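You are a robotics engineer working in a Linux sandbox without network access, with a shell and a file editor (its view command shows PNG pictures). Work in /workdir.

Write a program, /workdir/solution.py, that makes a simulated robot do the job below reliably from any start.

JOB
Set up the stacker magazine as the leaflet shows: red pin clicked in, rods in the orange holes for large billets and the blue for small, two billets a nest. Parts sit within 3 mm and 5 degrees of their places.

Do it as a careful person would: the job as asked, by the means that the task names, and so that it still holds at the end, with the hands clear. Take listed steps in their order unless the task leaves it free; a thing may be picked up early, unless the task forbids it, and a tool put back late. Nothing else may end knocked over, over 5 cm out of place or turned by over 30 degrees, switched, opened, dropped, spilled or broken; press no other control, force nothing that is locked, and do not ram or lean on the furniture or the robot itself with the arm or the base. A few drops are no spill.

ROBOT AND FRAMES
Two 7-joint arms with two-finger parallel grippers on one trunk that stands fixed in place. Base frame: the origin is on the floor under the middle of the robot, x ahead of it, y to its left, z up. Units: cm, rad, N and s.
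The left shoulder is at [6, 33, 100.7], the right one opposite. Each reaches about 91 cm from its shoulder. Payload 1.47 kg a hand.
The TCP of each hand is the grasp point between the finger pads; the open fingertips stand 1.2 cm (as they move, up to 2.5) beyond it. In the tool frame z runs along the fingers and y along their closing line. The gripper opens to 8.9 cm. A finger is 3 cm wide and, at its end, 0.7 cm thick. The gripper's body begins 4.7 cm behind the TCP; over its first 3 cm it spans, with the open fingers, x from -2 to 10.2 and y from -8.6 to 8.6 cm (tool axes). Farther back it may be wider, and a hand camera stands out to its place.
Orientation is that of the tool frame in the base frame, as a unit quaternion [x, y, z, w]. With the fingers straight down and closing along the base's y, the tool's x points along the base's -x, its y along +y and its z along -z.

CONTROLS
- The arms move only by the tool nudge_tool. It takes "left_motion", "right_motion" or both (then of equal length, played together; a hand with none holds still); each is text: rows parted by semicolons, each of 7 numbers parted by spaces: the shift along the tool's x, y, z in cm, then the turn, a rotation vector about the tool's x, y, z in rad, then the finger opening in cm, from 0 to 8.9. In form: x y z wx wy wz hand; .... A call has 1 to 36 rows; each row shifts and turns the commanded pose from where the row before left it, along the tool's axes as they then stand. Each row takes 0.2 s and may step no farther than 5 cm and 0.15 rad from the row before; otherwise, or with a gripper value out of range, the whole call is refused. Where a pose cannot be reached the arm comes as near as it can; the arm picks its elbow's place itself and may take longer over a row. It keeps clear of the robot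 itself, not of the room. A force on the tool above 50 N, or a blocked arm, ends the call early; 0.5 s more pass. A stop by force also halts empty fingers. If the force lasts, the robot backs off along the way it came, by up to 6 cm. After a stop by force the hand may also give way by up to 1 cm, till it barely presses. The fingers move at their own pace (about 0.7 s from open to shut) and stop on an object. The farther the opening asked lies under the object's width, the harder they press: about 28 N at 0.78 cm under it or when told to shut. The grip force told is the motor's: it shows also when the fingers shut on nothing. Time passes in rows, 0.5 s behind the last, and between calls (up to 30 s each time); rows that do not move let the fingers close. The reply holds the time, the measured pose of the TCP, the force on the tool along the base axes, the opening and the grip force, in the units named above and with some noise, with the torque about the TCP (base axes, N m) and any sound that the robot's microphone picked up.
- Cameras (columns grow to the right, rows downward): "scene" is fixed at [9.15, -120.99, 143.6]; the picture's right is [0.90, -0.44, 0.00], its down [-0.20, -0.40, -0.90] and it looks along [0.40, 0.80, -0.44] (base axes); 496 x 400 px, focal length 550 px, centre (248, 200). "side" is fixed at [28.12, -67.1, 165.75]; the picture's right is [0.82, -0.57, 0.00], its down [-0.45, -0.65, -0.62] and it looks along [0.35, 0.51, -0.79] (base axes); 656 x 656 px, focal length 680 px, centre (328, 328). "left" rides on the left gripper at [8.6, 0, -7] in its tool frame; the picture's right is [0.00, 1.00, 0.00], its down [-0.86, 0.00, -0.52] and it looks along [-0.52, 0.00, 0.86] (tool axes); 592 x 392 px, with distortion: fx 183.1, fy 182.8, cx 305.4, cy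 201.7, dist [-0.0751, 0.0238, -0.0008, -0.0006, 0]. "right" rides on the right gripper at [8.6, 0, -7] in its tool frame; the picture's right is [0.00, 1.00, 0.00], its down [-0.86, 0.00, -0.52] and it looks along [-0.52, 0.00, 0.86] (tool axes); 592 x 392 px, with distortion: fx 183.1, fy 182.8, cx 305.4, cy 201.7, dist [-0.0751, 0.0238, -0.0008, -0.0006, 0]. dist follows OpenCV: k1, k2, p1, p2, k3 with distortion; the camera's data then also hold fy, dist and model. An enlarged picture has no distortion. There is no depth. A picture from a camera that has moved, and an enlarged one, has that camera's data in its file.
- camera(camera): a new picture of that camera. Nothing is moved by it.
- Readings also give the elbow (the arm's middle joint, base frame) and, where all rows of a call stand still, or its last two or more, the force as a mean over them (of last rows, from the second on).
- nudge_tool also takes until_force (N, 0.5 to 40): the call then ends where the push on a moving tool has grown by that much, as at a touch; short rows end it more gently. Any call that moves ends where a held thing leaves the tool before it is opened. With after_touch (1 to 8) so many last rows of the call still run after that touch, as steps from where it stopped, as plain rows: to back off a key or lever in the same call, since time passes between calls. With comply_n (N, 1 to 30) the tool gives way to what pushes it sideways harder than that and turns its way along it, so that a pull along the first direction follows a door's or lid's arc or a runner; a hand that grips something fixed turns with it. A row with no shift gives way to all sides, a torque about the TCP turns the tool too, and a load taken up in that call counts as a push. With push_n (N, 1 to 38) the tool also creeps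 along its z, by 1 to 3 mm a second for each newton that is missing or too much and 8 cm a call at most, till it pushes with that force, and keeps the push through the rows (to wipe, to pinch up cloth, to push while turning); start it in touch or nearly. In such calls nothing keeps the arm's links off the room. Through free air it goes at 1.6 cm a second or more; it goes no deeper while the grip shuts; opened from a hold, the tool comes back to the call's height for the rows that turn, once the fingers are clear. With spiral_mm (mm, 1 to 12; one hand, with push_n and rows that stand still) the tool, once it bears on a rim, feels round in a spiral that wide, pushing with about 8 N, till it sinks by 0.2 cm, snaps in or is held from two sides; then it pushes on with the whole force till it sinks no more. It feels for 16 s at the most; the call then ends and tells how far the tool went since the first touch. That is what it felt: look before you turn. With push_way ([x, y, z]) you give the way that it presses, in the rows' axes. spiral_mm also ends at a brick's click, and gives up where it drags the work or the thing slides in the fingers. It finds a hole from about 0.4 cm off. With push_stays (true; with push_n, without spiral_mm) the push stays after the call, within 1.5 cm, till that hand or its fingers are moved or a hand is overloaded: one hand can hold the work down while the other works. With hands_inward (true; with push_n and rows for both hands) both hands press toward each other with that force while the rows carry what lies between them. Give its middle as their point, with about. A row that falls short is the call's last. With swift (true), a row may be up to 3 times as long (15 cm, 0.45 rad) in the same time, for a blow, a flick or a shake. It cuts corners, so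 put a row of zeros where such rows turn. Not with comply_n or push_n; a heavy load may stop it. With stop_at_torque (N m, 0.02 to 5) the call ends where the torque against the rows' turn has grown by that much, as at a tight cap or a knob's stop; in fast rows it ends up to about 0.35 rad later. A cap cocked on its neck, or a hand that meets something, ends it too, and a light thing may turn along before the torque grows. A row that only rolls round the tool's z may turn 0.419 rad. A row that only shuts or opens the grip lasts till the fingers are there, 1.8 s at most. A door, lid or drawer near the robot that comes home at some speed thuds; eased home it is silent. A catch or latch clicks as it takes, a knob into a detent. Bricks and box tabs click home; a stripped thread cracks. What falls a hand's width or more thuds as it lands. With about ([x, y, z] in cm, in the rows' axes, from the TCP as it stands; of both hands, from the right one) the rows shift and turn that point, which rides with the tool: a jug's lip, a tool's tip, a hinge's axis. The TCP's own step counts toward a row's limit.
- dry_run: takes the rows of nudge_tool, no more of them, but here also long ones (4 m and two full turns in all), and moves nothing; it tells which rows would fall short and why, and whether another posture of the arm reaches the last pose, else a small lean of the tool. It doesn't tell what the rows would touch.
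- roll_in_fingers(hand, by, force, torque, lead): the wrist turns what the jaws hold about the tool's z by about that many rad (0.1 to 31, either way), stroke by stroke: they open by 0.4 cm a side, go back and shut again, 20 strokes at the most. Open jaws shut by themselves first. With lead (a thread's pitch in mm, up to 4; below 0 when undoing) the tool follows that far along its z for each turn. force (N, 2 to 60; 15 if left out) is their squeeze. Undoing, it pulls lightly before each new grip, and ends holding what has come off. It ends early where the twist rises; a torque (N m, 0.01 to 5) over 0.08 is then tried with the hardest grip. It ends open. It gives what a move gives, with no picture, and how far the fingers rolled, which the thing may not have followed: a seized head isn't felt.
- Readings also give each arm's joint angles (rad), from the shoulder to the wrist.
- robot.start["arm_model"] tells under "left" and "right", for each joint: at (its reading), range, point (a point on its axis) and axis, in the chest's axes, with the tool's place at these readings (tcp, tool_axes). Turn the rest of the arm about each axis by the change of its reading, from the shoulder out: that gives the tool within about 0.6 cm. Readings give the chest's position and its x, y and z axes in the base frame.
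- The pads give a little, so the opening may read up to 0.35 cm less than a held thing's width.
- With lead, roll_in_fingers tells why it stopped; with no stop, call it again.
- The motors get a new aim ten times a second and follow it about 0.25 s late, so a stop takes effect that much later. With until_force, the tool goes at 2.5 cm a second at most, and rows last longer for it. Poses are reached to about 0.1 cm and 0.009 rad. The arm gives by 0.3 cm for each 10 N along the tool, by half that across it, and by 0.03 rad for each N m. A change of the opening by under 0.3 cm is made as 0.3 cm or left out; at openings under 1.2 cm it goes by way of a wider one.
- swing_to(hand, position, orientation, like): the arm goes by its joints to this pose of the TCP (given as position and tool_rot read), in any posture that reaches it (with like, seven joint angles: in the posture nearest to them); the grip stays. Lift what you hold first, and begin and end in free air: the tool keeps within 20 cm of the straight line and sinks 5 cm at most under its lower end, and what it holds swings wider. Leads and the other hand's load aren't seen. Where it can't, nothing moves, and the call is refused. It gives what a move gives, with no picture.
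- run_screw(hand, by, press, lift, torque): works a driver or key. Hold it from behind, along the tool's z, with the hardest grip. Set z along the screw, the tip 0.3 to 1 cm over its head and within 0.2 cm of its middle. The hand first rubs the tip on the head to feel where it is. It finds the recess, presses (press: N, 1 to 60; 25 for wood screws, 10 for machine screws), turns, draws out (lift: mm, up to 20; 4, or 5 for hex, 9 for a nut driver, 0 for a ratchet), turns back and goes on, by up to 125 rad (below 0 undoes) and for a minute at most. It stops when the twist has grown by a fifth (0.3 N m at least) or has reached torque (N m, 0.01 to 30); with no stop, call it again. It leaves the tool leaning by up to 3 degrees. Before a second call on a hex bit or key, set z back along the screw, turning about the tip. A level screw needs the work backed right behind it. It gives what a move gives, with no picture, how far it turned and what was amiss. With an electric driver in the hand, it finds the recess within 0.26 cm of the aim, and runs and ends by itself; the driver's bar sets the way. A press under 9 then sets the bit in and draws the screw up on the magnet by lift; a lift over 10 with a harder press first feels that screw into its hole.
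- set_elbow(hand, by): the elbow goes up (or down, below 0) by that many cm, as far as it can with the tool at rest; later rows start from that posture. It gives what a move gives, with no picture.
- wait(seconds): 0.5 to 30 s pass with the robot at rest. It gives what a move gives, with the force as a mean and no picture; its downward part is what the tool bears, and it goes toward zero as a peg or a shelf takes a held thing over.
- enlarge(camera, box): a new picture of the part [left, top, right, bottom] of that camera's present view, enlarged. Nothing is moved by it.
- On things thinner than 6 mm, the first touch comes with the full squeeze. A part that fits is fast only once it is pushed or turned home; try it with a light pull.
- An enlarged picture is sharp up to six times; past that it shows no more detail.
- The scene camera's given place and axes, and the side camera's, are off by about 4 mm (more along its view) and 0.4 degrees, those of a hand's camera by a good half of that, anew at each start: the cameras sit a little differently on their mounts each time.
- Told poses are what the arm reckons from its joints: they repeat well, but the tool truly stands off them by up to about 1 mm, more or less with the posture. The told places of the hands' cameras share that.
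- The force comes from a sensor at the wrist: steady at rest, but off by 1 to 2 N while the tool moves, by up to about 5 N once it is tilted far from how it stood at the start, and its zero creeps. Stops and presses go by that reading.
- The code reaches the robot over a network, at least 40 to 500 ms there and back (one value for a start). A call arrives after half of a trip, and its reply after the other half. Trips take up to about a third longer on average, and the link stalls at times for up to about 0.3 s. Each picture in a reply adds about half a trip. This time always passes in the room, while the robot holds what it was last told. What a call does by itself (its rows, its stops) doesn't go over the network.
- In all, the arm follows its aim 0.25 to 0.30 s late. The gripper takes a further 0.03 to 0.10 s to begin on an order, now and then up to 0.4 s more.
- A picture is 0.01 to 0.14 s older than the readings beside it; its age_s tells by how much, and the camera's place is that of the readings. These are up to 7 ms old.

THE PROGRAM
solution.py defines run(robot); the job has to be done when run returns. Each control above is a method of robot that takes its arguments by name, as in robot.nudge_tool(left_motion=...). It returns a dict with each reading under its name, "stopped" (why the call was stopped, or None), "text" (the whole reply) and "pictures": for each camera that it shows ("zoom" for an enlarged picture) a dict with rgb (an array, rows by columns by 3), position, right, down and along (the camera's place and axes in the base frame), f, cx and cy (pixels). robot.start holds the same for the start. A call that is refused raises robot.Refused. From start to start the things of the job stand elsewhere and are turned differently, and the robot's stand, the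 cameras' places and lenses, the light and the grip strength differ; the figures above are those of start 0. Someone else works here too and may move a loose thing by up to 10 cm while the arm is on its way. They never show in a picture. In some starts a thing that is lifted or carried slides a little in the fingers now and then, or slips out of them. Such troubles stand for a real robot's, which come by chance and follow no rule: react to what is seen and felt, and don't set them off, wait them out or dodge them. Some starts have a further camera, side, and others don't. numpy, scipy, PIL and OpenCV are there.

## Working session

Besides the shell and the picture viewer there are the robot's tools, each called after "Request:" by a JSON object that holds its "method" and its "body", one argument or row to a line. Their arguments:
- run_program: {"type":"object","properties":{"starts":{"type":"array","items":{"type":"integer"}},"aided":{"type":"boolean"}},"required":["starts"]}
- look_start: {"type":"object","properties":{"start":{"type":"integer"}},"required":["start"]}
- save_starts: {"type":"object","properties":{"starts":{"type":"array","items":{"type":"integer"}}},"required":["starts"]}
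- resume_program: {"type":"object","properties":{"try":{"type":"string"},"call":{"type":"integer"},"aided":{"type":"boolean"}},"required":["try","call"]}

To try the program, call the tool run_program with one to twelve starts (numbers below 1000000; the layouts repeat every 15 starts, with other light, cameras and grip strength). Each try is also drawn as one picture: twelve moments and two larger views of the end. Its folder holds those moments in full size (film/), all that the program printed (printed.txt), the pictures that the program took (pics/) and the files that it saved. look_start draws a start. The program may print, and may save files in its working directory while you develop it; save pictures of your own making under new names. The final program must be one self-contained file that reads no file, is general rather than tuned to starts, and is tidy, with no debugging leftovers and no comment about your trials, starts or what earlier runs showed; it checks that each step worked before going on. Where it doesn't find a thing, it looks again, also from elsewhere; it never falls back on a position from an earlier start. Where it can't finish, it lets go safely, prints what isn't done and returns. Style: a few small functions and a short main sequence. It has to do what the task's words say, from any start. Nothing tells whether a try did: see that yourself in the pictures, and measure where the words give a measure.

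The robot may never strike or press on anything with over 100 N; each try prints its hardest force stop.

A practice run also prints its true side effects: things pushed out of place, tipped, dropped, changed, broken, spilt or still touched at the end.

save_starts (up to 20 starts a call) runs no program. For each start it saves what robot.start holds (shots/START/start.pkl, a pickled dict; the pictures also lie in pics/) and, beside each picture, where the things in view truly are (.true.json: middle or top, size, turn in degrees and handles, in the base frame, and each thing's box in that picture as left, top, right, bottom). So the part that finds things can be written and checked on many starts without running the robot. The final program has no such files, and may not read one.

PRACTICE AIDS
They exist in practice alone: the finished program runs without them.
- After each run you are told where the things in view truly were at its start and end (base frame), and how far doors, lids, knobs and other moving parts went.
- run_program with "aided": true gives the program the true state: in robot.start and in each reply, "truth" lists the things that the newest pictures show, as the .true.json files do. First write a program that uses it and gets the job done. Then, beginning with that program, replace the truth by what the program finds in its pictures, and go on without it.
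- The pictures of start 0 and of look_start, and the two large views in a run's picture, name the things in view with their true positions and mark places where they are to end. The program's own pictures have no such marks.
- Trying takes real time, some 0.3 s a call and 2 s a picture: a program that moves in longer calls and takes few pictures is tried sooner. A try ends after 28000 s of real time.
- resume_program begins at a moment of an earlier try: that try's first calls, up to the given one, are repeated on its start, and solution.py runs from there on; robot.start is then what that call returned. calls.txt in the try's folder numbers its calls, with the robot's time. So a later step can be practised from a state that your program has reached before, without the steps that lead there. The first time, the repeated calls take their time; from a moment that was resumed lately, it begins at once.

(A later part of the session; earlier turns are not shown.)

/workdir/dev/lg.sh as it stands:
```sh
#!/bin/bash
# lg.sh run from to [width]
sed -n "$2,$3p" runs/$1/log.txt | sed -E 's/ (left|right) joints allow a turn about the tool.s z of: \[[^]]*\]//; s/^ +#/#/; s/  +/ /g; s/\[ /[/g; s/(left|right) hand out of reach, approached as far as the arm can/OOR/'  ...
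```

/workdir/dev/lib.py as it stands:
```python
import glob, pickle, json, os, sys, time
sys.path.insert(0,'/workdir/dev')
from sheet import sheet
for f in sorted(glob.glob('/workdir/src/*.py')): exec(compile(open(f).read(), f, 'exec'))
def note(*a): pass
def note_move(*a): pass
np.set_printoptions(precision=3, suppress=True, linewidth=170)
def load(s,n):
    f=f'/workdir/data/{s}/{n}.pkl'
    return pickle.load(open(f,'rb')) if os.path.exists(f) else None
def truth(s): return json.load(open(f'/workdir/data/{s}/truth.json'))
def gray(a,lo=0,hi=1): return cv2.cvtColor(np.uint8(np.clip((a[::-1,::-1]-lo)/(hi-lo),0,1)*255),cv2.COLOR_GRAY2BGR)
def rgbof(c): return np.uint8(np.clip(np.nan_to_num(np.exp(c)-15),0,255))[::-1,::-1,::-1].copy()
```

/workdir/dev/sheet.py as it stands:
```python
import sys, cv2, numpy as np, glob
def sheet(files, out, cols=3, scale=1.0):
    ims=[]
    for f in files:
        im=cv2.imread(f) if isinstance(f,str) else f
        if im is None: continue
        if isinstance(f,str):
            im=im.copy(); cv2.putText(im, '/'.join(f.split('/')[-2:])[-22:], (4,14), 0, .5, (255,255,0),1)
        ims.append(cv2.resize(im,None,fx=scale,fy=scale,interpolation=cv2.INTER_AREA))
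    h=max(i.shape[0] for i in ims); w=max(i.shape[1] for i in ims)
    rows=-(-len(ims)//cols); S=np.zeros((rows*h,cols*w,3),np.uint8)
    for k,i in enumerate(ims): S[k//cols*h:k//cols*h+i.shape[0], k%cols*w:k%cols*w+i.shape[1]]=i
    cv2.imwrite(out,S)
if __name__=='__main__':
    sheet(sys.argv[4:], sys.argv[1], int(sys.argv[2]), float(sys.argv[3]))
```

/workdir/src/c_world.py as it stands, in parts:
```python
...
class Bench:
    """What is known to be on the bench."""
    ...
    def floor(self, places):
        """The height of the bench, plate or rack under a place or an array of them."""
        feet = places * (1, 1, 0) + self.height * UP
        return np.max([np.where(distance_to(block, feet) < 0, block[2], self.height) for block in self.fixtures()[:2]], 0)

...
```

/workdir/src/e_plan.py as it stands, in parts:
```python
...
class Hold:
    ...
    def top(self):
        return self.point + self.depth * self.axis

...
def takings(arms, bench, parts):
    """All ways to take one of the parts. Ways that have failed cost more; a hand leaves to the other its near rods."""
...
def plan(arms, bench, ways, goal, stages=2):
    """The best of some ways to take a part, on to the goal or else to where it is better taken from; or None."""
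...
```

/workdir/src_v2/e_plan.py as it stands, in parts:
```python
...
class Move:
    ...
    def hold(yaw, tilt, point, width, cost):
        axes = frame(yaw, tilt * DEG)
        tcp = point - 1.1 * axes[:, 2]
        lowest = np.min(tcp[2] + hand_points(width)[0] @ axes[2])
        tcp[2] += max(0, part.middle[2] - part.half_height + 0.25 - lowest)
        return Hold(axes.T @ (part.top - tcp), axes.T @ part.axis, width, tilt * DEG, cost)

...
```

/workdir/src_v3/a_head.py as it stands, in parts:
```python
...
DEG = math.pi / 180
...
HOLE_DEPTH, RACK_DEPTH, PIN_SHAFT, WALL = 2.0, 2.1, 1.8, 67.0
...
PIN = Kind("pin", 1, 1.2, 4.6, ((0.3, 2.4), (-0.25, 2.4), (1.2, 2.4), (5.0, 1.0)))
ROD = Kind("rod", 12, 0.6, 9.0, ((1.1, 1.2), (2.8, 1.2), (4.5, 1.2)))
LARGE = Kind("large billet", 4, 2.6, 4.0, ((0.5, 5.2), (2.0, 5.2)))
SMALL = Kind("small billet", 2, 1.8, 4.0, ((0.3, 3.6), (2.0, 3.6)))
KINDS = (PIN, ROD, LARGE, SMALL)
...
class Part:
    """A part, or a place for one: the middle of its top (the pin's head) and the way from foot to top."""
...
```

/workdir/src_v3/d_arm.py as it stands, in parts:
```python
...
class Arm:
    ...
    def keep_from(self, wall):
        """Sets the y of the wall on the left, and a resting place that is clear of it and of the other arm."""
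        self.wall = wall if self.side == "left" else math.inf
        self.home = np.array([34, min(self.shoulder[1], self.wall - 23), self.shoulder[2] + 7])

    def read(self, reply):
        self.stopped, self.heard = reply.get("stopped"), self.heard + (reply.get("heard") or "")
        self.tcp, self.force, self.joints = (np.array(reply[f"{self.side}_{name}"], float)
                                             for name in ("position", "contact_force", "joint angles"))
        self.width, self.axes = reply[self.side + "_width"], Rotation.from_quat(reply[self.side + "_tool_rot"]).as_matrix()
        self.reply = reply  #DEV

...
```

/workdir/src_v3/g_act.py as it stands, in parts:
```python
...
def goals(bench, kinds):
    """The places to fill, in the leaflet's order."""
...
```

```bash
cd /workdir; cat > dev/drops.py <<'E'
import sys,re,ast,pickle,glob,numpy as np
for run in sys.argv[1:]:
    B=pickle.load(open(f'runs/{run}/bench.pkl','rb')); py=B['plate'][1]; print('==',run,'plate y %.1f'%py)
    old=[]; pend=None
    for n,l in enumerate(open(f'runs/{run}/log.txt'),1):
        if l.startswith('DROP'):
            v=[float(x) for x in re.findall(r'-?\d+\.\d*',l)]; pend='%d %s (%.0f,%.0f)'%(n,l.split()[1],v[0]-72,v[1]-py)
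        elif l.startswith('TROUBLE') and ('lost' in l or 'stopped' in l): pend='%d REAL %s'%(n,l[8:].strip())
        elif l.startswith('SURVEYED'):
            odd=ast.literal_eval(l.split('odd ')[1]); new=[o for o in odd if not any(np.linalg.norm(np.subtract(o[1],p[1]))<.5 for p in old)]
            if pend: print(' ',pend,'->',l.split()[1],' '.join('(%.1f,%.1f,z%.1f %s t%d)'%(o[1][0]-72,o[1][1]-py,o[1][2],o[2],o[3]) for o in new),l.split('missing ')[1].split(' odd')[0].replace('[0, 0, 0, 0]',''))
            pend=None; old+=odd
        elif l.startswith('GAVE'): print('   ',n,l.strip())
E
python dev/drops.py 024_start6{0,1,2,3,4,6}
```

```text
== 024_start60 plate y -8.6
  65 pin (2,36) -> 8  
  110 REAL the left hand was stopped on its way -> 8  
  196 rod (3,21) -> 12 (2.5,20.7,z76.5 b52 t63) 
  323 rod (-0,31) -> 12  
  403 rod (2,11) -> 12 (1.7,1.1,z77.8 b46 t90) 
  481 REAL a rod was lost in lifting -> 12  
  539 rod (-3,14) -> 12 (-5.8,11.3,z77.8 b49 t90) 
  640 rod (-2,11) -> 12 (-6.1,10.5,z77.8 b-31 t90) 
  763 rod (-3,8) -> 12 (-21.7,9.0,z74.6 b-10 t90) 
  897 rod (-5,14) -> 12  
  1027 small (-5,-2) -> 12  
  1107 large (-1,-14) -> 12 (-13.6,-23.9,z76.6 b238 t90) 
== 024_start61 plate y -8.5
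  66 REAL the left hand was stopped on its way -> 4  
  158 rod (4,31) -> 12 (7.1,42.5,z76.1 b112 t111) 
  237 rod (3,23) -> 12 (-0.1,21.4,z74.6 b41 t90) 
  290 REAL a rod was lost in lifting -> 12  
  476 rod (-20,7) -> 12 (-17.0,7.3,z74.6 b263 t90) 
  721 rod (-0,4) -> 12 (-0.2,0.8,z77.8 b76 t90) (-2.6,10.4,z81.0 b89 t15) 
  824 rod (-1,15) -> 12 (-1.1,10.3,z78.8 b269 t90) 
  883 REAL the left hand was stopped on its way -> 12 (-3.4,15.5,z77.8 b-78 t90) (-1.1,10.3,z78.3 b-68 t84) (-3.7,10.5,z80.7 b83 t31) 
  998 REAL a rod was lost in lifting -> 12 (15.2,-9.7,z74.6 b-68 t90) 
  1177 rod (-4,23) -> 12 (-18.4,19.9,z74.6 b79 t90) 
    1448 GAVE UP no rod is in reach
    1882 GAVE UP no large billet is in reach
  1961 large (5,-13) -> 12 (6.1,-15.0,z79.8 b95 t90) 
    2591 GAVE UP no large billet could be put in its place
    3097 GAVE UP no large billet could be put in its place
== 024_start62 plate y -3.5
  66 pin (-10,2) -> 8  
  217 REAL a rod was lost in lifting -> 12 (0.7,40.8,z0.6 b118 t90) (-26.4,26.2,z0.6 b118 t90) (-30.4,24.0,z0.6 b118 t90) 
  295 rod (-4,24) -> 12 (-4.0,21.0,z76.4 b80 t65) 
  374 rod (-0,26) -> 12 (-14.4,63.8,z0.6 b28 t90) 
  456 rod (-8,28) -> 12 (-7.2,27.7,z77.2 b94 t90) 
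    1089 GAVE UP no rod could be put in its place
  1208 rod (-0,-2) -> 12 (2.0,-6.7,z77.8 b-74 t90) 
    1598 GAVE UP no rod is in reach
  1653 rod (-3,7) -> 12 (2.5,5.4,z77.8 b-27 t90) 
    1862 GAVE UP no rod is in reach
  1874 large (-2,-18) -> 4  
  1904 REAL a large billet was lost in lifting -> 4  
  1958 small (-12,-16) -> 4  
== 024_start63 plate y -8.6
  66 pin (-9,7) -> 12  [1, 0, 0, 0]
    159 GAVE UP no pin is in reach
  266 rod (1,12) -> 12 (1.9,7.9,z77.8 b92 t90) 
  473 rod (-3,14) -> 12 (-1.1,9.6,z77.8 b248 t90) 
  661 rod (-4,31) -> 12 (-2.2,27.2,z77.2 b-55 t90) (-4.5,33.0,z78.9 b1 t8) (0.8,28.0,z78.9 b0 t8) 
  770 rod (-1,22) -> 12 (-1.4,17.4,z77.8 b85 t90) 
  1026 REAL a rod was lost in lifting -> 12  
  1176 rod (-1,-6) -> 12 (4.4,-9.7,z77.8 b-17 t90) 
  1267 rod (-4,18) -> 12 (-2.0,22.2,z76.0 b48 t71) 
    1428 GAVE UP no rod is in reach
  1442 large (-16,-16) -> 4  
  1496 small (-0,-2) -> 12  
== 024_start64 plate y -8.5
  68 pin (-13,10) -> 4  
  137 REAL a rod was lost in lifting -> 4  
  165 rod (3,17) -> 12 (4.7,11.8,z77.8 b101 t90) 
  416 rod (-0,20) -> 12 (-1.8,22.0,z77.5 b78 t86) (5.5,12.5,z77.8 b-12 t90) 
  517 rod (0,14) -> 12 (-5.8,12.2,z77.8 b210 t90) 
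  598 rod (-1,17) -> 12 (-2.1,12.3,z77.8 b75 t90) 
  678 rod (0,22) -> 12 (-8.6,22.2,z74.6 b216 t90) 
  857 rod (-6,25) -> 12 (-1.6,22.1,z76.0 b257 t70) 
  942 rod (-4,19) -> 12 (-1.1,21.9,z75.9 b-61 t72) (-8.4,24.0,z74.6 b174 t90) 
    1252 GAVE UP no rod is in reach
    1334 GAVE UP no rod is in reach
    1414 GAVE UP no rod is in reach
  1426 large (-16,-15) -> 4  
  1506 large (-2,-12) -> 12 (0.1,11.2,z79.9 b147 t15) 
  1585 large (-6,-9) -> 12  
    2370 GAVE UP no large billet could be put in its place
== 024_start66 plate y -3.5
  79 pin (-8,18) -> 12 (-4.1,28.3,z78.9 b-1 t8) 
  189 rod (4,28) -> 12 (4.5,21.6,z74.6 b225 t90) (5.2,27.5,z78.9 b-1 t7) 
  299 rod (1,13) -> 12 (0.0,9.9,z77.8 b241 t90) 
  505 rod (1,4) -> 12 (6.7,2.2,z77.8 b125 t90) 
    1289 GAVE UP no rod could be put in its place
  1335 rod (-6,19) -> 12 (-12.7,15.2,z74.6 b-80 t90) 
  1511 rod (-1,-9) -> 12 (4.0,-9.0,z77.8 b-61 t90) 
    1659 GAVE UP no rod is in reach
  1673 large (-14,-49) -> 4  
  1779 large (-0,9) -> 12 (-0.2,12.2,z83.7 b96 t90) 
    1908 GAVE UP no large billet is in reach
  1935 small (14,-23) -> 12  [0, 0, 0, 1]
    1977 GAVE UP no small billet is in reach
  1990 large (-1,-24) -> 4  
```

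```bash
cd /workdir; cat > dev/cases.py <<'E'
from lib import *
class Rb: start=pickle.load(open('shots/0/start.pkl','rb'))
arms=[Arm(Rb,'left'),Arm(Rb,'right')]
K={k.name:k for k in KINDS}
def cases(runs):
    """each fallen rod/billet once: (tag, bench with only regular parts, part, goal, truth)"""
    for run in runs:
        seen=[]
        for f in sorted(glob.glob(f'runs/{run}/b[0-9]*.pkl'),key=lambda f:int(f.split('/b')[-1][:-4])):
            d=pickle.load(open(f,'rb'))
            parts=[Part(K[n],t,a) for n,t,a in d['loose']]
            for p in parts:
                if p.lying and p.kind is not PIN and not any(math.dist(p.middle,q)<.8 for q in seen):
                    t=min(d['truth'],key=lambda t:math.dist(t['centre'],p.middle))
                    if p.kind is ROD and (math.dist(t['centre'],p.middle)>1.2 or t['tilt']<10): continue
                    seen.append(p.middle)
                    b=Bench(d['plate']); b.rack,b.leaflet=d['rack'],d['leaflet']
                    b.placed=[Part(K[n],t_,a) for n,t_,a in d['placed'] if t_[2]>70]
                    b.loose=[q for q in parts if not q.lying and b.floor(q.top)!=b.plate[2] and q.top[2]<84]+[p]
                    g=next((g for g in goals(b,[LARGE,SMALL,LARGE]) if g.kind is p.kind and not any(math.dist(g.top,q.top)<.5 for q in b.placed)),None)
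                    for a in arms: a.keep_from(b.plate[1]+WALL)
                    if g: yield run[-2:]+f.split('/')[-1][:-4],b,p,g,t
def desc(m): return '%s t%.0f y%.0f d%.1f o%.1f c%.1f>t%.0f c%.1f%s'%(m.arm.side[0],m.taking.tilt/DEG,m.taking.yaw/DEG,m.hold.depth,m.hold.opening,m.taking.cost,m.putting.tilt/DEG,m.putting.cost,'' if not m.place.lying else ' S')
def where(b,p): return '%s (%.1f,%.1f,%.1f) b%.0f e%.0f n%d'%(p.kind.name[:5],*(p.middle-(*b.plate[:2],0)),p.bearing/DEG,math.asin(p.axis[2])/DEG,len(b.placed)-1)
RUNS=['024_start6%d'%i for i in (0,1,2,3,4,6)]
if __name__=='__main__':
  for tag,b,p,g,t in cases(RUNS):
    m=plan(arms,b,takings(arms,b,[p]),g); out=desc(m) if m else 'FAIL'
    if not m:
        b.loose=[p]; m=plan(arms,b,takings(arms,b,[p]),g); out+=' | empty rack: '+(desc(m) if m else 'FAIL')
        if not m:
            b.placed=b.placed[:1]; m=plan(arms,b,takings(arms,b,[p]),g); out+=' | bare: '+(desc(m) if m else 'FAIL')
    print(tag,where(b,p) if 'bare' not in out else where(b,p)+'*','err %.1f t%d'%(math.dist(t['centre'],p.middle),t['tilt']),out,flush=True)
E
OMP_NUM_THREADS=1 python dev/cases.py
```

```text
< truncated: earlier output is in /tmp/bash_jobs.1000/cee7e4b21a82/stdout >
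1b657 rod (-1.0,10.3,79.1) b90 e2 n0* err 0.3 t90 FAIL | empty rack: FAIL | bare: l t30 y-90 d1.1 o2.7 c2.4>t32 c1.4 S
61b698 rod (-3.3,15.5,77.9) b101 e0 n7 err 0.1 t90 l t-25 y77 d2.8 o3.4 c7.2>t65 c2.4
61b698 rod (-0.9,10.2,77.9) b91 e0 n0* err 0.5 t84 FAIL | empty rack: FAIL | bare: l t-25 y91 d1.1 o2.7 c7.8>t65 c2.3
61b746 rod (5.5,-6.2,77.9) b134 e0 n7 err 0.3 t90 r t30 y-46 d2.8 o2.7 c5.8>t30 c1.8 S
61b782 rod (15.3,-9.6,74.7) b112 e0 n7 err 0.1 t90 r t45 y-16 d2.8 o6.6 c2.8>t45 c1.8 S
61b822 rod (14.6,-10.5,74.7) b150 e0 n7 err 0.2 t90 r t30 y-18 d1.1 o2.7 c3.1>t30 c1.9 S
61b917 rod (-18.5,19.9,74.7) b-101 e0 n9 err 0.1 t90 l t-25 y-101 d1.1 o2.7 c3.4>t65 c2.4
61b1433 large (0.4,12.4,82.4) b100 e47 n0* err 2.0 t12 FAIL | empty rack: FAIL | bare: FAIL
61b1523 large (6.1,-14.9,79.9) b95 e0 n13 err 0.1 t90 r t45 y83 d0.5 o7.4 c4.3>t45 c2.4 S
61b1892 large (0.2,11.3,81.3) b-111 e-66 n0* err 0.8 t10 FAIL | empty rack: FAIL | bare: r t30 y69 d0.5 o7.4 c1.6>t54 c2.0
61b1941 large (-13.9,-0.6,76.7) b138 e0 n13 err 0.2 t90 r t-25 y138 d0.5 o7.4 c4.3>t65 c17.9
62b246 rod (-3.9,21.1,76.6) b100 e-29 n3 err 0.2 t65 FAIL | empty rack: l t30 y-80 d2.8 o2.7 c3.2>t1 c4.4 S
62b358 rod (-7.1,27.9,77.1) b94 e0 n5 err 0.2 t90 l t-15 y-98 d1.1 o2.7 c4.1>t75 c2.6
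62b859 rod (2.0,-6.7,77.8) b106 e0 n7 err 0.0 t90 r t-25 y-98 d1.1 o3.4 c8.0>t65 c2.8
62b895 rod (2.6,-6.2,77.8) b96 e0 n7 err 0.1 t90 r t-25 y-96 d1.1 o2.7 c8.2>t65 c2.8
62b1169 rod (2.6,5.4,77.8) b153 e0 n0* err 0.1 t90 FAIL | empty rack: FAIL | bare: r t-25 y153 d1.1 o2.7 c9.1>t65 c2.2
63b219 rod (2.0,7.8,77.9) b92 e0 n3 err 0.2 t90 r t-25 y-100 d1.1 o2.7 c8.6>t65 c2.2
63b269 rod (7.0,1.2,77.9) b-164 e0 n3 err 0.2 t90 r t-25 y172 d1.1 o3.4 c8.8>t65 c2.2
63b375 rod (-1.0,9.6,77.9) b-113 e0 n4 err 0.2 t90 r t30 y43 d1.1 o3.4 c4.5>t30 c2.1 S
63b423 rod (-3.9,5.5,77.9) b-132 e0 n4 err 0.2 t90 r t-25 y-132 d1.1 o2.7 c9.0>t65 c2.3
63b520 rod (-2.1,27.3,77.2) b125 e0 n5 err 0.2 t90 l t5 y101 d1.1 o3.4 c8.5>t5 c2.0 S
63b604 rod (-1.3,17.4,77.9) b-95 e0 n6 err 0.2 t90 l t-25 y85 d1.1 o2.7 c4.4>t65 c2.4
63b666 rod (-1.3,-8.7,77.9) b-134 e0 n6 err 0.3 t90 r t-25 y-134 d1.1 o2.7 c8.6>t65 c2.3
63b703 rod (4.1,-9.5,77.9) b-149 e0 n6 err 0.2 t90 r t-25 y-149 d1.1 o2.7 c9.1>t65 c2.3
63b759 rod (-2.0,-2.3,77.9) b-156 e0 n6 err 0.3 t90 l t-25 y-168 d1.1 o2.7 c9.2>t65 c2.4
63b980 rod (-1.9,22.0,76.1) b-114 e-23 n0* err 0.3 t71 FAIL | empty rack: FAIL | bare: FAIL
63b1149 small (2.9,-9.1,79.1) b170 e0 n0* err 2.5 t1 FAIL | empty rack: FAIL | bare: r t-25 y170 d0.3 o5.8 c8.9>t65 c2.3
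63b1216 large (-4.1,-12.5,79.9) b-156 e0 n12 err 0.2 t90 r t-25 y-144 d0.5 o7.4 c5.9>t65 c17.6
64b152 rod (4.8,11.8,77.8) b101 e0 n0 err 0.1 t90 l t-25 y125 d2.8 o3.4 c8.7>t65 c2.2
64b346 rod (5.5,12.5,77.8) b167 e0 n0* err 0.1 t90 FAIL | empty rack: FAIL | bare: l t-25 y-181 d1.1 o2.7 c9.0>t65 c2.2
64b346 rod (-1.8,21.9,77.6) b-102 e3 n1 err 0.1 t86 r t30 y66 d4.5 o2.7 c2.0>t33 c2.3 S
64b424 rod (-5.6,12.2,77.8) b-151 e0 n2 err 0.1 t90 l t-15 y-151 d1.1 o2.7 c5.7>t75 c2.5
64b482 rod (-2.0,12.3,77.8) b-105 e0 n0* err 0.0 t90 FAIL | empty rack: FAIL | bare: r t-25 y-105 d1.1 o2.7 c8.1>t65 c2.2
64b538 rod (-8.6,22.2,74.6) b-145 e0 n4 err 0.1 t90 l t-25 y-145 d1.1 o2.7 c4.6>t65 c2.3
64b679 rod (-1.5,22.2,76.1) b-113 e-22 n0* err 0.1 t70 FAIL | empty rack: FAIL | bare: FAIL
64b739 rod (-8.4,24.0,74.6) b176 e0 n0* err 0.1 t90 FAIL | empty rack: FAIL | bare: FAIL
66b170 rod (4.6,21.7,74.6) b-136 e0 n0 err 0.2 t90 FAIL | empty rack: l t45 y-84 d4.5 o6.6 c4.1>t45 c1.7 S
66b249 rod (0.1,9.9,77.8) b-120 e0 n2 err 0.1 t90 r t-25 y-120 d1.1 o2.7 c8.7>t65 c2.2
66b399 rod (6.7,2.3,77.8) b125 e0 n4 err 0.2 t90 l t45 y-31 d1.1 o3.4 c5.0>t45 c2.1 S
66b454 rod (-14.8,-0.1,74.6) b91 e0 n4 err 0.1 t90 r t-15 y91 d1.1 o2.7 c3.0>t75 c2.5
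66b993 rod (-12.8,15.2,74.6) b100 e0 n5 err 0.1 t90 l t-15 y-80 d1.1 o2.7 c3.2>t75 c2.6
66b1127 rod (4.1,-8.9,77.8) b119 e0 n0* err 0.1 t90 FAIL | empty rack: FAIL | bare: r t-25 y131 d1.1 o2.7 c8.5>t65 c2.2
Still running in the background as job /tmp/bash_jobs.1000/cee7e4b21a82 (pid 6103).
```

```bash
cd /workdir; bash dev/lg.sh 024_start62 206 220 200; tail -n 8 runs/024_start60/log.txt | cut -c1-200; tail -n 9 runs/024_start62/log.txt | cut -c1-200;  tail -n 8 runs/024_start63/log.txt | cut -c1-200; tail -n 6 runs/024_start61/log.txt | cut -c1-200
```

```text
#154 t300 l [71.73 33.59 90.98] y-8 t30 w2.07/2.1 F [-0. 0. 1.] {'swing': 0.03} E34
#155 t303 l [71.78 33.71 90.98] y-8 t30 w4.68/4.7 F [-0. 0. 1.] E34
#156 shot left
 circle [72.29 33.65 83.37] off [0.13 -0.02] r 0.613 of 0.60 score 0.91 share 1.00 True
MOVE left rod [72.42 33.63 83.37] y-8 t30 w 1.2 -> [72. 4.62 84.17] y-23 t30 rise 0.0 cost -6.72 real 408
#157 t306 l [71.78 33.71 87.22] y-8 t30 w2.67/2.7 F [-0. 0. 0.] {'until_force': 8} E34
#158 shot left
 circle [72.42 33.63 83.37] off [-0.01 -0.03] r 0.609 of 0.60 score 0.94 share 1.00 True
#159 t308 l [71.9 33.68 83.17] y-8 t30 w2.67/2.7 F [-0. 0. 0.] {'until_force': 6} E35
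#160 t310 l [71.91 33.69 83.19] y-8 t30 w1.20/0.3 F [-0. 0. 1.] E35 HELD [-1.79 0.02 3.92] tilt 0
#161 t311 l [71.86 33.75 94.66] y-8 t30 w0.21/0.3 F [-0. -0. 0.] E34 stopped in row 5 (left hand): the held thing left the tool
TROUBLE a rod was lost in lifting
#162 t313 l [61.98 10.39 106.7 ] y-0 t30 w0.21/0.3 F [-0. -0. 0.] {'swing': 0.11} E30 heard: thud
#163 t315 l [62.01 10.42 106.67] y-0 t30 w8.88/8.9 F [-0. -0. 0.] E30 heard: thud
#164 shot left
      #865 t1984 r [56.1  -7.15 91.08] y135 t-25 w8.83/8.9 F [-1. -1.  0.]  E-24
MOVE right large billet [56.08 -7.13 76.65] y135 t-25 w 5.2 -> [ 71.99 -20.05  81.25] y45 t65 rise 4.8 cost 22.18  real 3269
      #866 t1989 r [56.05 -7.21 81.63] y135 t-25 w7.35/7.4 F [-1. -1.  1.] {'until_force': 8} E-22
      #867 t1992 r [56.13 -7.14 77.67] y135 t-25 w7.35/7.4 F [-1. -1.  1.] {'until_force': 6} E-21
      #868 t1994 r [56.16 -7.15 77.71] y135 t-25 w5.12/4.3 F [-1. -1.  1.]  E-21 HELD [-1.33 -0.08  1.84] tilt 90
      #869 t1996 r [56.06 -7.09 91.02] y135 t-25 w5.12/4.3 F [-1. -1. -2.]  E-25 HELD [-1.29 -0.05  1.84] tilt 90
      #870 t1998 r [ 59.8  -10.55  90.99] y114 t-27 w5.12/4.3 F [-1. -2. -2.] {'swing': 0.07} E-27 HELD [-1.32  0.07  1.88] tilt 88
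      #871 t2000 r [ 63.57 -14.    91.08] y77 t16 w5.12/4.3 F [-1. -2. -2.] {'swing': 0.02} E-31 HELD [-1.33  0.    1.84] tilt 117
   aim: held off (tool) [0.07 0.03 0.08] drift [-0.03 -0.03  0.  ]
      #1402 t3219 r [70.98 -3.54 90.91] y0 t50 w3.60/2.7 F [-2. -0.  0.]  E-14
      #1403 t3222 r [70.91 -3.5  86.34] y-0 t50 w3.60/2.7 F [-2. -0.  0.] {'until_force': 6} E-13
   put: short by [-0.06  0.05 -0.04]
      #1404 t3223 r [70.9  -3.49 86.36] y-1 t50 w4.53/4.5 F [-2.  0.  1.]  E-13
      #1405 t3224 r [70.95 -3.57 91.  ] y-1 t50 w4.53/4.5 F [-2.  0.  1.]  E-14
      #1406 shot right
   circle [71.99 -3.55 81.17] off [-0.05  0.06] r 1.827 of 1.80 score 0.55 share 0.78 True
      #1407 t3227 r [70.95 -3.59 94.7 ] y-1 t50 w4.53/4.5 F [-1.  0.  1.]  E-16
MOVE right large billet [ 66.18 -21.89  79.91] y-144 t-25 w 5.2 -> [ 72.1  -20.05  81.31] y53 t65 rise 4.2 cost 24.74  real 4684
      #1219 t2472 r [ 66.2  -21.97  84.9 ] y-144 t-25 w7.39/7.4 F [-1.  1.  1.] {'until_force': 8} E-31
      #1220 t2475 r [ 66.27 -21.96  80.96] y-144 t-25 w7.39/7.4 F [-1.  1.  0.] {'until_force': 6} E-31
      #1221 t2477 r [ 66.27 -21.99  81.02] y-144 t-25 w5.48/4.3 F [-1.  1.  2.]  E-31 HELD [-1.47 -0.12  2.02] tilt 90
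      #1222 t2478 r [ 66.19 -22.01  90.96] y-144 t-25 w5.48/4.3 F [-1.  1. -2.]  E-31 HELD [-1.48 -0.1   1.97] tilt 90
      #1223 t2480 r [ 67.45 -21.73  90.93] y-112 t-20 w5.43/4.3 F [-2.  2. -2.] {'swing': 0.02} E-30 HELD [-1.52 -0.11  2.03] tilt 92
      #1224 t2483 r [ 68.82 -21.46  91.11] y-41 t40 w5.37/4.3 F [-2.  1. -2.] {'swing': 0.02} E-27 HELD [-1.62 -0.04  2.07] tilt 64
      #1225 t2485 r [ 70.14 -21.2   91.17] y20 t79 w5.37/4.3 F [-2.  1. -3.] {'swing': 1.04} E-17 HELD [-1.73 -0.    2.01] tilt 40
      #2412 t4878 r [ 33.94 -32.96 107.68] y-0 t0 w8.89/8.9 F [ 2. -1. -1.] {'swing': 0.01} E-33
      #2413 t4880 l [52.96 18.07 99.38] y-0 t0 w8.89/8.9 F [-2. -1.  0.] {'swing': 0.05} E31
      #2414 t4882 l [62.47 10.61 95.23] y0 t0 w8.89/8.9 F [-2. -0.  0.] {'swing': 0.01} E27
NOT DONE the left arm found no way: it found no way there; nothing moved
      #2416 t4884 l [ 48.25  21.77 101.49] y-0 t0 w8.89/8.9 F [-2. -0.  0.] {'swing': 0.03} E33
      #2417 t4886 l [ 33.98  32.99 107.72] y0 t0 w8.89/8.9 F [-2. -1.  0.] {'swing': 0.0} E33
```

```bash
sleep 60; cat /tmp/bash_jobs.1000/cee7e4b21a82/rc; head -20 /tmp/bash_jobs.1000/cee7e4b21a82/stdout | cut -c1-170; tail -n 3 /tmp/bash_jobs.1000/cee7e4b21a82/stdout | cut -c1-170
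```

```text
0
60b174 rod (2.5,20.8,77.1) b80 e-29 n0 err 0.6 t63 FAIL | empty rack: l t30 y-88 d2.8 o2.7 c3.0>t1 c4.8 S
60b322 rod (1.6,1.0,77.8) b-134 e0 n4 err 0.1 t90 r t-25 y-134 d1.1 o2.7 c8.8>t65 c2.2
60b420 rod (-5.6,11.1,77.8) b-131 e0 n5 err 0.2 t90 l t-25 y-143 d2.8 o2.7 c7.5>t65 c2.4
60b595 rod (-21.8,8.9,74.6) b170 e0 n8 err 0.1 t90 r t-15 y-10 d2.8 o2.7 c3.0>t75 c2.9
60b792 small (-2.9,-4.7,79.0) b135 e0 n0* err 3.3 t0 FAIL | empty rack: FAIL | bare: r t-25 y135 d0.3 o5.8 c7.6>t65 c2.3
60b851 large (-13.8,-23.9,76.6) b-122 e0 n14 err 0.2 t90 r t15 y-32 d2.0 o6.2 c2.1>t15 c1.8 S
61b148 rod (7.1,42.6,76.4) b109 e-25 n0* err 0.3 t111 FAIL | empty rack: FAIL | bare: FAIL
61b204 rod (-0.1,21.4,74.7) b-138 e0 n2 err 0.1 t90 l t5 y54 d4.5 o2.7 c5.7>t5 c2.3 S
61b309 rod (-14.5,7.9,74.7) b135 e0 n2 err 0.1 t90 r t-25 y135 d1.1 o2.7 c4.0>t65 c2.3
61b309 rod (-21.1,2.2,74.7) b90 e0 n2 err 0.1 t90 r t-25 y90 d1.1 o2.7 c3.1>t65 c2.3
61b390 rod (-17.0,7.4,74.7) b-97 e0 n3 err 0.1 t90 r t-15 y83 d1.1 o2.7 c3.0>t75 c2.5
61b454 rod (0.8,13.6,77.9) b-146 e0 n3 err 0.1 t90 l t-25 y-158 d1.1 o2.7 c8.1>t65 c2.3
61b580 rod (-0.2,0.8,77.9) b-104 e0 n5 err 0.1 t90 r t-25 y-104 d1.1 o2.7 c7.8>t65 c2.3
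61b657 rod (-1.0,10.3,79.1) b90 e2 n0* err 0.3 t90 FAIL | empty rack: FAIL | bare: l t30 y-90 d1.1 o2.7 c2.4>t32 c1.4 S
61b698 rod (-3.3,15.5,77.9) b101 e0 n7 err 0.1 t90 l t-25 y77 d2.8 o3.4 c7.2>t65 c2.4
61b698 rod (-0.9,10.2,77.9) b91 e0 n0* err 0.5 t84 FAIL | empty rack: FAIL | bare: l t-25 y91 d1.1 o2.7 c7.8>t65 c2.3
61b746 rod (5.5,-6.2,77.9) b134 e0 n7 err 0.3 t90 r t30 y-46 d2.8 o2.7 c5.8>t30 c1.8 S
61b782 rod (15.3,-9.6,74.7) b112 e0 n7 err 0.1 t90 r t45 y-16 d2.8 o6.6 c2.8>t45 c1.8 S
61b822 rod (14.6,-10.5,74.7) b150 e0 n7 err 0.2 t90 r t30 y-18 d1.1 o2.7 c3.1>t30 c1.9 S
61b917 rod (-18.5,19.9,74.7) b-101 e0 n9 err 0.1 t90 l t-25 y-101 d1.1 o2.7 c3.4>t65 c2.4
66b1127 rod (4.1,-8.9,77.8) b119 e0 n0* err 0.1 t90 FAIL | empty rack: FAIL | bare: r t-25 y131 d1.1 o2.7 c8.5>t65 c2.2
66b1324 large (-0.1,12.3,83.8) b95 e0 n0* err 0.2 t90 FAIL | empty rack: FAIL | bare: FAIL
66b1352 large (-1.9,6.3,81.9) b81 e71 n13 err 3.5 t0 r t30 y81 d0.5 o7.4 c3.1>t49 c1.8
```

```bash
cd /workdir; cat > dev/moves.py <<'E'
import sys,re,pickle
for run in sys.argv[1:]:
    py=pickle.load(open(f'runs/{run}/bench.pkl','rb'))['plate'][1]; L=open(f'runs/{run}/log.txt').read().split('\n'); print('==',run)
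    idx=[i for i,l in enumerate(L) if l.startswith('MOVE')]+[len(L)]
    for i,j in zip(idx,idx[1:]):
        l=re.sub(r' +',' ',L[i]).replace('[ ','[').replace(' ]',']').replace(' billet',''); m=re.match(r'MOVE (\w)\w+ (\w+) \[(\S+) (\S+) (\S+)\] (y\S+ t\S+) w (\S+) -> \[.*?\] (y\S+ t\S+)',l); z=float(m[5])
        body=L[i+1:j]; tr=next((k for k,b in enumerate(body) if b.startswith('TROUBLE')),None); body=body[:tr] if tr is not None else body
        res=L[i+1+tr][8:] if tr is not None else 'ok'
        pecks=sum('put: short' in b for b in body)
        regular=m[2]=='rod' and 83.1<z<83.8 or m[2] in('large','small') and 77.8<z<78.3
        if regular and (res=='ok' and pecks<2 or 'purpose' in res) or m[2]=='rod' and z>85.5 and res!='ok': continue
        ws=[re.search(r' w(\S+)/(\S+)',b) for b in body if b.lstrip().startswith('#') and ' w' in b]; ws=[w[1] for w in ws if float(w[2])<float(m[7])][:2]
        print(i+1,m[1],m[2],'(%.0f,%.0f,%.1f)'%(float(m[3])-72,float(m[4])-py,z),m[6],'>',m[8],'S'*('STAGE' in l),'w',*ws,'pecks %d'%pecks if pecks>1 else '',res.replace('a rod ','').replace('the fingers ','')[:34])
E
python dev/moves.py 024_start6{0,1,2,3,4,6} | cut -c1-120 | awk '{k=$2$3$4$NF; if(k!=p) print; p=k}'
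```

```text
== 024_start60
57 l pin (8,49,75.2) y51 t30 > y0 t30 S w 2.73 2.73  dropped on purpose
101 l pin (4,42,75.2) y90 t0 > y81 t0 S w 4.68 4.68  the left hand was stopped on its w
146 r pin (-12,-17,75.2) y96 t-15 > y30 t75  w 2.48 2.48  ok
449 r rod (-1,-2,77.8) y-134 t-25 > y22 t65  w 1.21 1.15  ok
474 l rod (-9,37,83.5) y-8 t40 > y-0 t40  w 1.21 0.37  was lost in lifting
587 l rod (-9,8,77.8) y-143 t-25 > y-0 t65  w 1.21 1.21  ok
687 r rod (-10,13,77.8) y150 t-25 > y22 t65  w 1.15 1.15  ok
710 l rod (3,25,74.7) y-88 t30 > y-45 t-0 S w 1.15 1.15  ok
727 r rod (-11,-3,74.7) y-45 t-15 > y-0 t75  w 1.21 1.21  ok
812 r rod (-17,8,74.7) y-10 t-15 > y7 t75  w 1.21 1.21  ok
943 r rod (-4,8,86.2) y67 t30 > y15 t30  w 1.21 1.21  ok
992 r small (-8,-47,78.0) y-23 t30 > y-0 t30  w  a small billet has been moved
1151 r large (-15,-26,76.7) y-32 t15 > y45 t15 S w 4.00 4.00  ok
1165 r large (-16,1,76.7) y135 t-25 > y45 t65  w 5.12 5.12  ok
== 024_start61
57 l pin (4,42,75.3) y45 t20 > y-135 t20 S w 1.01 1.01  the left hand was stopped on its w
89 l pin (-18,18,75.3) y6 t-15 > y-30 t75  w 2.48 2.48  ok
285 l rod (3,24,74.7) y54 t5 > y-90 t5 S w 1.33 0.32  was lost in lifting
339 l rod (6,46,74.6) y-58 t20 > y-90 t-6 S w 1.15 1.15  ok
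353 l rod (3,25,74.7) y47 t5 > y-45 t5 S w 1.15 1.15  ok
369 r rod (-14,4,74.7) y90 t-25 > y23 t65  w 0.36  missed a rod
424 r rod (-18,11,74.7) y135 t-25 > y30 t65  w 1.15 1.15  ok
470 r rod (-21,7,74.7) y90 t-25 > y30 t65  w 1.15 1.15  dropped on purpose
525 r rod (-16,12,74.7) y83 t-15 > y30 t75  w 1.15 1.12  did not get to its place
604 l rod (-3,11,77.9) y-158 t-25 > y-22 t65  w 1.19 1.15 pecks 5 ok
766 r rod (-1,-4,77.9) y-104 t-25 > y15 t65  w 1.15 1.15  ok
874 l rod (-4,32,83.5) y-15 t30 > y8 t30  w 1.19 1.19  the left hand was stopped on its w
929 l rod (-4,20,77.9) y77 t-25 > y0 t65  w 1.15 1.12  did not get to its place
993 r rod (9,-9,77.9) y-46 t30 > y90 t30 S w 1.15 0.32  was lost in lifting
1047 r rod (17,-14,74.7) y-16 t45 > y45 t45 S w 0.00  missed a rod
1101 r rod (11,-8,74.7) y-18 t30 > y90 t30 S w 1.19 1.19  ok
1116 r rod (-14,4,74.7) y90 t-15 > y23 t75  w 1.15 1.15  ok
1226 l rod (-19,16,74.7) y-101 t-25 > y-7 t65  w 1.15 1.15 pecks 8 ok
1346 l rod (-9,32,83.5) y-7 t50 > y-30 t50  w 1.19 1.19  no rod is in reach
1454 r large (-3,-33,78.1) y-7 t40 > y45 t40  w 5.11 5.11  a large billet does not sit in its
1521 r large (-17,-11,78.1) y15 t40 > y45 t40  w 5.15 5.15  a large billet did not get to its 
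1588 r large (-17,-11,78.1) y15 t40 > y45 t40  w 5.15 5.15  the right arm found no way: it fou
1645 r large (-17,-11,78.1) y15 t40 > y45 t40  w 5.15 5.15  a large billet did not get to its 
1713 r large (-17,-10,78.1) y15 t40 > y45 t40  w 5.15 5.15  the right arm found no way: it fou
1912 r large (-17,-10,78.1) y15 t40 > y45 t40  w 5.08 5.08  no large billet is in reach
2008 r large (6,-17,79.9) y83 t45 > y-45 t45 S w 5.51 5.51  ok
2023 r large (-16,1,76.7) y135 t-25 > y45 t65  w 5.11 5.11  a large billet did not get to its 
2092 r large (3,-25,78.1) y15 t30 > y45 t30  w 5.18 5.18  a large billet did not get to its 
2595 r small (-12,-20,78.1) y8 t30 > y0 t30  w 3.56 3.56  a large billet is not where it was
== 024_start62
58 r pin (-11,6,75.2) y-0 t20 > y27 t20 S w 4.77 4.77  dropped on purpose
102 r pin (-11,5,75.2) y-0 t20 > y-0 t20 S w 4.59 4.59  ok
119 r pin (-3,-8,78.4) y-90 t-15 > y30 t75  w 2.43 2.43  ok
210 l rod (0,37,83.4) y-8 t30 > y-23 t30  w 1.20 0.21  was lost in lifting
1171 l rod (-7,32,77.1) y94 t-15 > y-0 t75  w 1.20 1.20  ok
1255 r rod (3,-11,77.8) y-98 t-25 > y15 t65  w 0.00  missed a rod
1309 r rod (3,-11,77.8) y-96 t-25 > y15 t65  w 1.20 1.20 pecks 4 no rod is in reach
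1746 l rod (-5,25,74.5) y-80 t30 > y-45 t1 S w 1.17 1.17  ok
1762 r rod (-11,-3,74.6) y-45 t-15 > y15 t75  w 1.17 1.17  no rod is in reach
1897 r large (-2,-26,78.0) y-0 t40 > y45 t40  w 5.16 4.23  a large billet was lost in lifting
== 024_start63
58 l pin (-15,7,75.3) y-108 t-15 > y-30 t75  w 2.53 2.53  dropped on purpose
312 r rod (2,3,77.9) y-100 t-25 > y23 t65  w 1.28 1.21  does not sit in its place
380 r rod (3,-0,77.9) y172 t-25 > y23 t65  w 1.21 1.21  did not get to its place
519 r rod (-3,5,77.9) y43 t30 > y-45 t30 S w 1.28 1.21  did not get to its place
583 r rod (-7,2,77.9) y-132 t-25 > y15 t65  w 1.21 1.21 pecks 5 ok
709 l rod (1,24,77.2) y101 t5 > y-45 t5 S w 1.21 1.21  ok
725 r rod (-18,7,74.7) y135 t-25 > y23 t65  w 1.17 1.17  ok
817 l rod (-1,22,77.9) y85 t-25 > y0 t65  w 1.17 1.17  did not get to its place
895 r rod (-4,-12,77.9) y-134 t-25 > y23 t65  w 0.33  missed a rod
947 r rod (0,-12,77.9) y-149 t-25 > y23 t65  w 1.21 1.21  does not sit in its place
1021 l rod (-6,-4,77.9) y-168 t-25 > y0 t65  w 1.23 0.35  was lost in lifting
1072 r rod (-6,-4,77.9) y-141 t-25 > y23 t65  w 1.21 1.21 pecks 5 ok
1222 r rod (0,-8,77.9) y-29 t5 > y-45 t5 S w 1.21 1.17  ok
1235 r rod (-18,7,74.7) y135 t-25 > y15 t65  w 1.21 1.21  ok
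1324 l rod (-4,32,83.5) y-7 t50 > y-30 t50  w 1.17 1.17  no rod is in reach
1568 r large (-16,-16,78.1) y8 t40 > y45 t40  w 5.17 5.17  a large billet does not sit in its
1631 r large (-6,-13,79.9) y-144 t-25 > y53 t65  w 5.48 5.48  ok
== 024_start64
60 r pin (-24,22,75.2) y183 t-25 > y53 t65  w 2.48 2.48  dropped on purpose
91 l pin (-19,17,75.2) y-39 t-15 > y-30 t75  w 2.48 2.48  ok
129 l rod (5,37,83.4) y-7 t30 > y-22 t30  w 1.20 0.32  was lost in lifting
212 l rod (4,16,77.8) y125 t-25 > y-22 t65  w 1.20 1.20 pecks 9 does not sit in its place
463 r rod (-1,26,77.4) y66 t30 > y45 t33 S w 1.20 1.20  ok
478 r rod (-11,-5,74.6) y45 t-15 > y8 t75  w 1.20 1.20  ok
566 l rod (-10,10,77.8) y-151 t-15 > y-22 t75  w 1.20 1.20  ok
727 l rod (-12,20,74.6) y-145 t-25 > y-7 t65  w 1.20 1.20 pecks 8 ok
1017 l rod (-9,28,83.4) y-15 t40 > y0 t40  w 1.20 1.20  no rod is in reach
1124 l rod (-3,18,74.6) y-97 t45 > y-45 t66 S w 1.20 1.20  ok
1146 r rod (-18,15,74.6) y135 t-25 > y8 t65  w 1.16 1.16  no rod is in reach
1554 r large (-3,-12,81.2) y8 t30 > y8 t30  w 5.19 5.19  ok
1633 r large (-6,-9,81.2) y0 t30 > y45 t30  w 5.17 5.17  a large billet did not get to its 
1904 r large (-6,-10,81.2) y0 t30 > y45 t30  w 5.08 5.08  a large billet did not get to its 
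2400 r large (-6,-10,81.2) y0 t30 > y8 t30  w 5.17 5.17  ok
== 024_start66
70 l pin (-1,47,75.2) y-33 t5 > y-135 t5 S w 2.48 2.48  dropped on purpose
129 l pin (-6,24,77.7) y-69 t-15 > y-30 t75  w 2.56 2.56  ok
345 r rod (-2,6,77.8) y-120 t-25 > y30 t65  w 1.15 1.15  ok
369 l rod (8,25,74.6) y96 t-25 > y-135 t-25 S w 0.00  missed a rod
420 l rod (7,25,74.6) y98 t-25 > y-135 t-25 S w 0.00  missed a rod
552 l rod (9,-1,77.8) y-31 t45 > y-90 t45 S w 1.19 1.19  ok
625 r rod (-15,4,74.6) y91 t-15 > y23 t75  w 1.15 1.15  ok
1381 l rod (-12,11,74.6) y-80 t-15 > y-22 t75  w 1.19 1.19  ok
1560 l rod (-9,28,83.4) y-7 t40 > y-37 t40  w 1.19 1.19  no rod is in reach
1862 r large (-2,7,83.8) y81 t30 > y23 t49 S w 4.25  missed a large billet
```

```bash
cd /workdir; f(){ echo "-- $1 $2"; bash dev/lg.sh 024_start$1 $2 $(($2+$3)) 260 | grep -v 'shot\|MOVE' | sed -E "s/ t[0-9]+ [lr] / /; s/\{'swing': [0-9.]+\}/sw/; s/\{'until_force': ([0-9]+)\}/uf/; s/ E-?[0-9]+//; s/stopped in row [0-9]+ \((left|right) hand\): the force on the tool changed by as much as was asked/STOP/" | cut -c1-130; }; f 63 312 22; f 63 380 20; f 61 525 22; f 61 604 18
```

```text
-- 63 312
#222 [74.17 -4.62 84.4 ] y-100 t-25 w2.68/2.7 F [-0. 0. 0.] uf
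#223 [74.14 -4.64 80.52] y-100 t-25 w2.68/2.7 F [-0. 1. 0.] uf
#224 [74.11 -4.63 80.52] y-99 t-25 w1.28/0.3 F [-1. -0. 2.] HELD [-2.38 0.63 4.1 ] tilt 90
#225 [74.16 -4.66 94.92] y-100 t-25 w1.21/0.3 F [-1. 0. -0.] HELD [-0.41 0.24 6.16] tilt 50
#226 [73.43 -5.43 94.9 ] y-78 t-13 w1.21/0.3 F [-0. 1. -1.] sw
#227 [72.76 -6.2 94.89] y-40 t15 w1.21/0.3 F [-1. 1. -1.] sw
#228 [71.41 -7.72 94.9 ] y23 t65 w1.21/0.3 F [-1. 1. -1.] sw
#229 [71.44 -7.78 94.92] y23 t65 w1.21/0.3 F [-1. 1. -1.]
 aim: held off (tool) [0. 0. 0.] drift [0. -0.04 0. ]
#231 [71.43 -7.79 94.88] y23 t65 w1.21/0.3 F [-1. 1. -1.]
#232 [71.49 -7.81 86.46] y23 t65 w1.21/0.3 F [-1. 1. -1.] uf
#233 [71.41 -7.84 83.35] y23 t65 w1.21/0.3 F [-1. 1. -1.] uf
 put: short by [-0.04 -0.04 -0.37]
#234 [71.4 -7.84 83.33] y23 t65 w2.11/2.1 F [-1. 1. -0.]
#235 [71.46 -7.84 91.13] y23 t65 w2.11/2.1 F [-1. 1. -0.]
 circle [73.86 -6.75 84.31] off [0.12 -0.53] r 0.682 of 0.60 score 0.21 share 0.63 False
TROUBLE a rod does not sit in its place
#237 [71.41 -7.83 94.69] y23 t65 w2.11/2.1 F [-1. 1. -1.]
#238 [66.62 -15.15 100.73] y14 t47 w2.11/2.1 F [-1. 1. -0.] sw
#239 [61.94 -22.59 106.71] y-0 t30 w2.11/2.1 F [-0. 1. 0.] sw
-- 63 380
#273 [75.31 -8.23 84.38] y172 t-25 w3.48/3.4 F [-0. 1. 0.] uf
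#274 [75.39 -8.17 80.48] y172 t-25 w3.48/3.4 F [-0. 1. 0.] uf
#275 [75.4 -8.17 80.56] y172 t-25 w1.21/0.3 F [0. 1. 2.] HELD [-2.51 -0.18 4.22] tilt 90
#276 [75.4 -8.24 94.88] y172 t-25 w1.21/0.3 F [-0. 1. -0.] HELD [-2.47 -0.11 4.31] tilt 88
#277 [73.34 -8.05 94.89] y97 t8 w1.21/0.3 F [-1. 1. -1.] sw HELD [-2.55 -0.24 4.32] tilt 63
#278 [71.38 -7.77 94.89] y23 t65 w1.21/0.3 F [-1. 1. -1.] sw
#279 [71.4 -7.79 94.91] y23 t65 w1.21/0.3 F [-1. 1. -1.]
 aim: held off (tool) [0. 0. 0.] drift [0. -0.06 0. ]
#281 [71.43 -7.87 94.95] y23 t65 w1.21/0.3 F [-1. 1. -1.]
#282 [71.48 -7.8 86.33] y23 t65 w1.21/0.3 F [-1. 1. -1.] uf
#283 [71.43 -7.8 85.71] y23 t66 w1.21/0.3 F [-1. 1. -1.] uf STOP
 put: short by [0.01 0.04 2.05]
#284 [71.42 -7.86 85.62] y23 t65 w1.21/0.3 F [-1. 0. -1.]
#285 [71.44 -7.84 85.47] y23 t65 w1.21/0.3 F [-1. 0. -1.]
#286 [71.43 -7.83 85.37] y23 t65 w1.21/0.3 F [-1. 1. -1.]
#287 [71.42 -7.84 85.21] y23 t65 w1.21/0.3 F [-1. 1. -1.]
#288 [71.45 -7.83 85.09] y23 t65 w1.21/0.3 F [-1. 1. -1.]
#289 [71.45 -7.82 84.96] y23 t65 w1.21/0.3 F [-1. 1. -1.]
#290 [71.45 -7.8 84.8 ] y23 t65 w1.21/0.3 F [-1. 0. -1.]
-- 61 525
#394 [55.4 2.56 81.14] y82 t-15 w2.63/2.7 F [0. 0. 0.] uf
#395 [55.46 2.51 77.19] y83 t-15 w2.63/2.7 F [0. 0. 0.] uf
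#396 [55.41 2.5 77.24] y83 t-15 w1.15/0.3 F [1. 0. 2.] HELD [-2.92 -0.03 3.52] tilt 90
#397 [55.3 2.52 94.75] y83 t-15 w1.12/0.3 F [0. 0. -0.] HELD [-2.25 0.03 4.9 ] tilt 71
#398 [58.09 2.3 94.76] y73 t6 w1.12/0.3 F [0. 0. -1.] sw HELD [-2.28 0.06 4.85] tilt 51
#399 [60.85 2.14 94.79] y56 t29 w1.12/0.3 F [0. 0. -1.] sw HELD [-2.21 0.08 4.93] tilt 30
#400 [66.4 1.77 94.86] y30 t75 w1.12/0.3 F [0. 0. -1.] sw
#401 [66.4 1.77 94.85] y30 t75 w1.12/0.3 F [0. -0. -1.]
 aim: held off (tool) [0. 0. 0.] drift [0. 0. 0.]
#403 [66.51 1.77 94.81] y30 t75 w1.12/0.3 F [0. -0. -2.]
#404 [66.42 1.67 86.17] y30 t75 w1.12/0.3 F [0. 0. -1.] uf
#405 [66.5 1.68 84.89] y30 t75 w1.12/0.3 F [0. -0. -1.] uf STOP
 put: short by [0.07 -0.04 1.45]
#406 [66.42 1.72 84.76] y30 t75 w1.12/0.3 F [0. -0. -1.]
#407 [66.37 1.65 84.7 ] y30 t75 w1.12/0.3 F [0. 0. -0.]
#408 [66.4 1.62 84.67] y30 t75 w1.12/0.3 F [-0. -1. 2.]
#409 [66.42 1.61 84.65] y30 t75 w1.12/0.3 F [-1. -1. 3.]
#410 [66.36 1.62 84.6 ] y30 t75 w1.12/0.3 F [-1. -1. 4.]
#411 [66.28 1.64 84.08] y30 t75 w0.32/0.3 F [0. -0. -1.] stopped in row 3 (right hand): the held thing left the tool
#412 [66.26 1.65 83.92] y30 t75 w0.32/0.3 F [0. -0. -1.]
#413 [66.26 1.61 83.8 ] y30 t75 w0.32/0.3 F [0. -0. -0.]
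-- 61 604
#456 [69.58 3.1 84.49] y-158 t-25 w2.66/2.7 F [-1. 0. 1.] uf
#457 [69.58 3.1 80.38] y-158 t-25 w2.66/2.7 F [-1. -0. 1.] uf
#458 [69.58 3.07 80.5 ] y-158 t-25 w1.19/0.3 F [-0. -0. 2.] HELD [-2.29 0.21 4.04] tilt 90
#459 [69.5 3.08 94.85] y-158 t-25 w1.15/0.3 F [-1. -0. -0.] HELD [-1.87 0.14 4.79] tilt 78
#460 [68.62 3.26 94.89] y-132 t-13 w1.15/0.3 F [-0. -0. 0.] sw HELD [-1.8 0.09 4.78] tilt 68
#461 [67.91 3.53 94.88] y-90 t16 w1.15/0.3 F [-0. 0. 0.] sw HELD [-1.77 0.15 4.84] tilt 49
#462 [66.21 3.99 94.89] y-23 t65 w1.15/0.3 F [0. -0. 0.] sw
#463 [66.23 3.96 94.9 ] y-23 t65 w1.15/0.3 F [0. -0. 0.]
 aim: held off (tool) [0. 0. 0.] drift [0. 0. 0.]
#465 [66.24 4.03 94.87] y-22 t65 w1.15/0.3 F [-0. 0. 0.]
#466 [66.25 4.03 86.32] y-22 t65 w1.15/0.3 F [-0. 0. 1.] uf
#467 [66.3 4.01 85.31] y-22 t66 w1.15/0.3 F [-1. 0. 1.] uf STOP
 put: short by [0.07 -0.02 1.68]
#468 [66.23 4.03 85.29] y-22 t66 w1.15/0.3 F [-1. 0. 4.]
#469 [66.25 4.02 85.28] y-22 t66 w1.15/0.3 F [-1. 0. 5.]
#470 [66.29 4. 85.28] y-22 t66 w1.15/0.3 F [-1. 0. 6.]
#471 [66.24 4.01 85.25] y-22 t66 w1.15/0.3 F [-1. 0. 8.]
```

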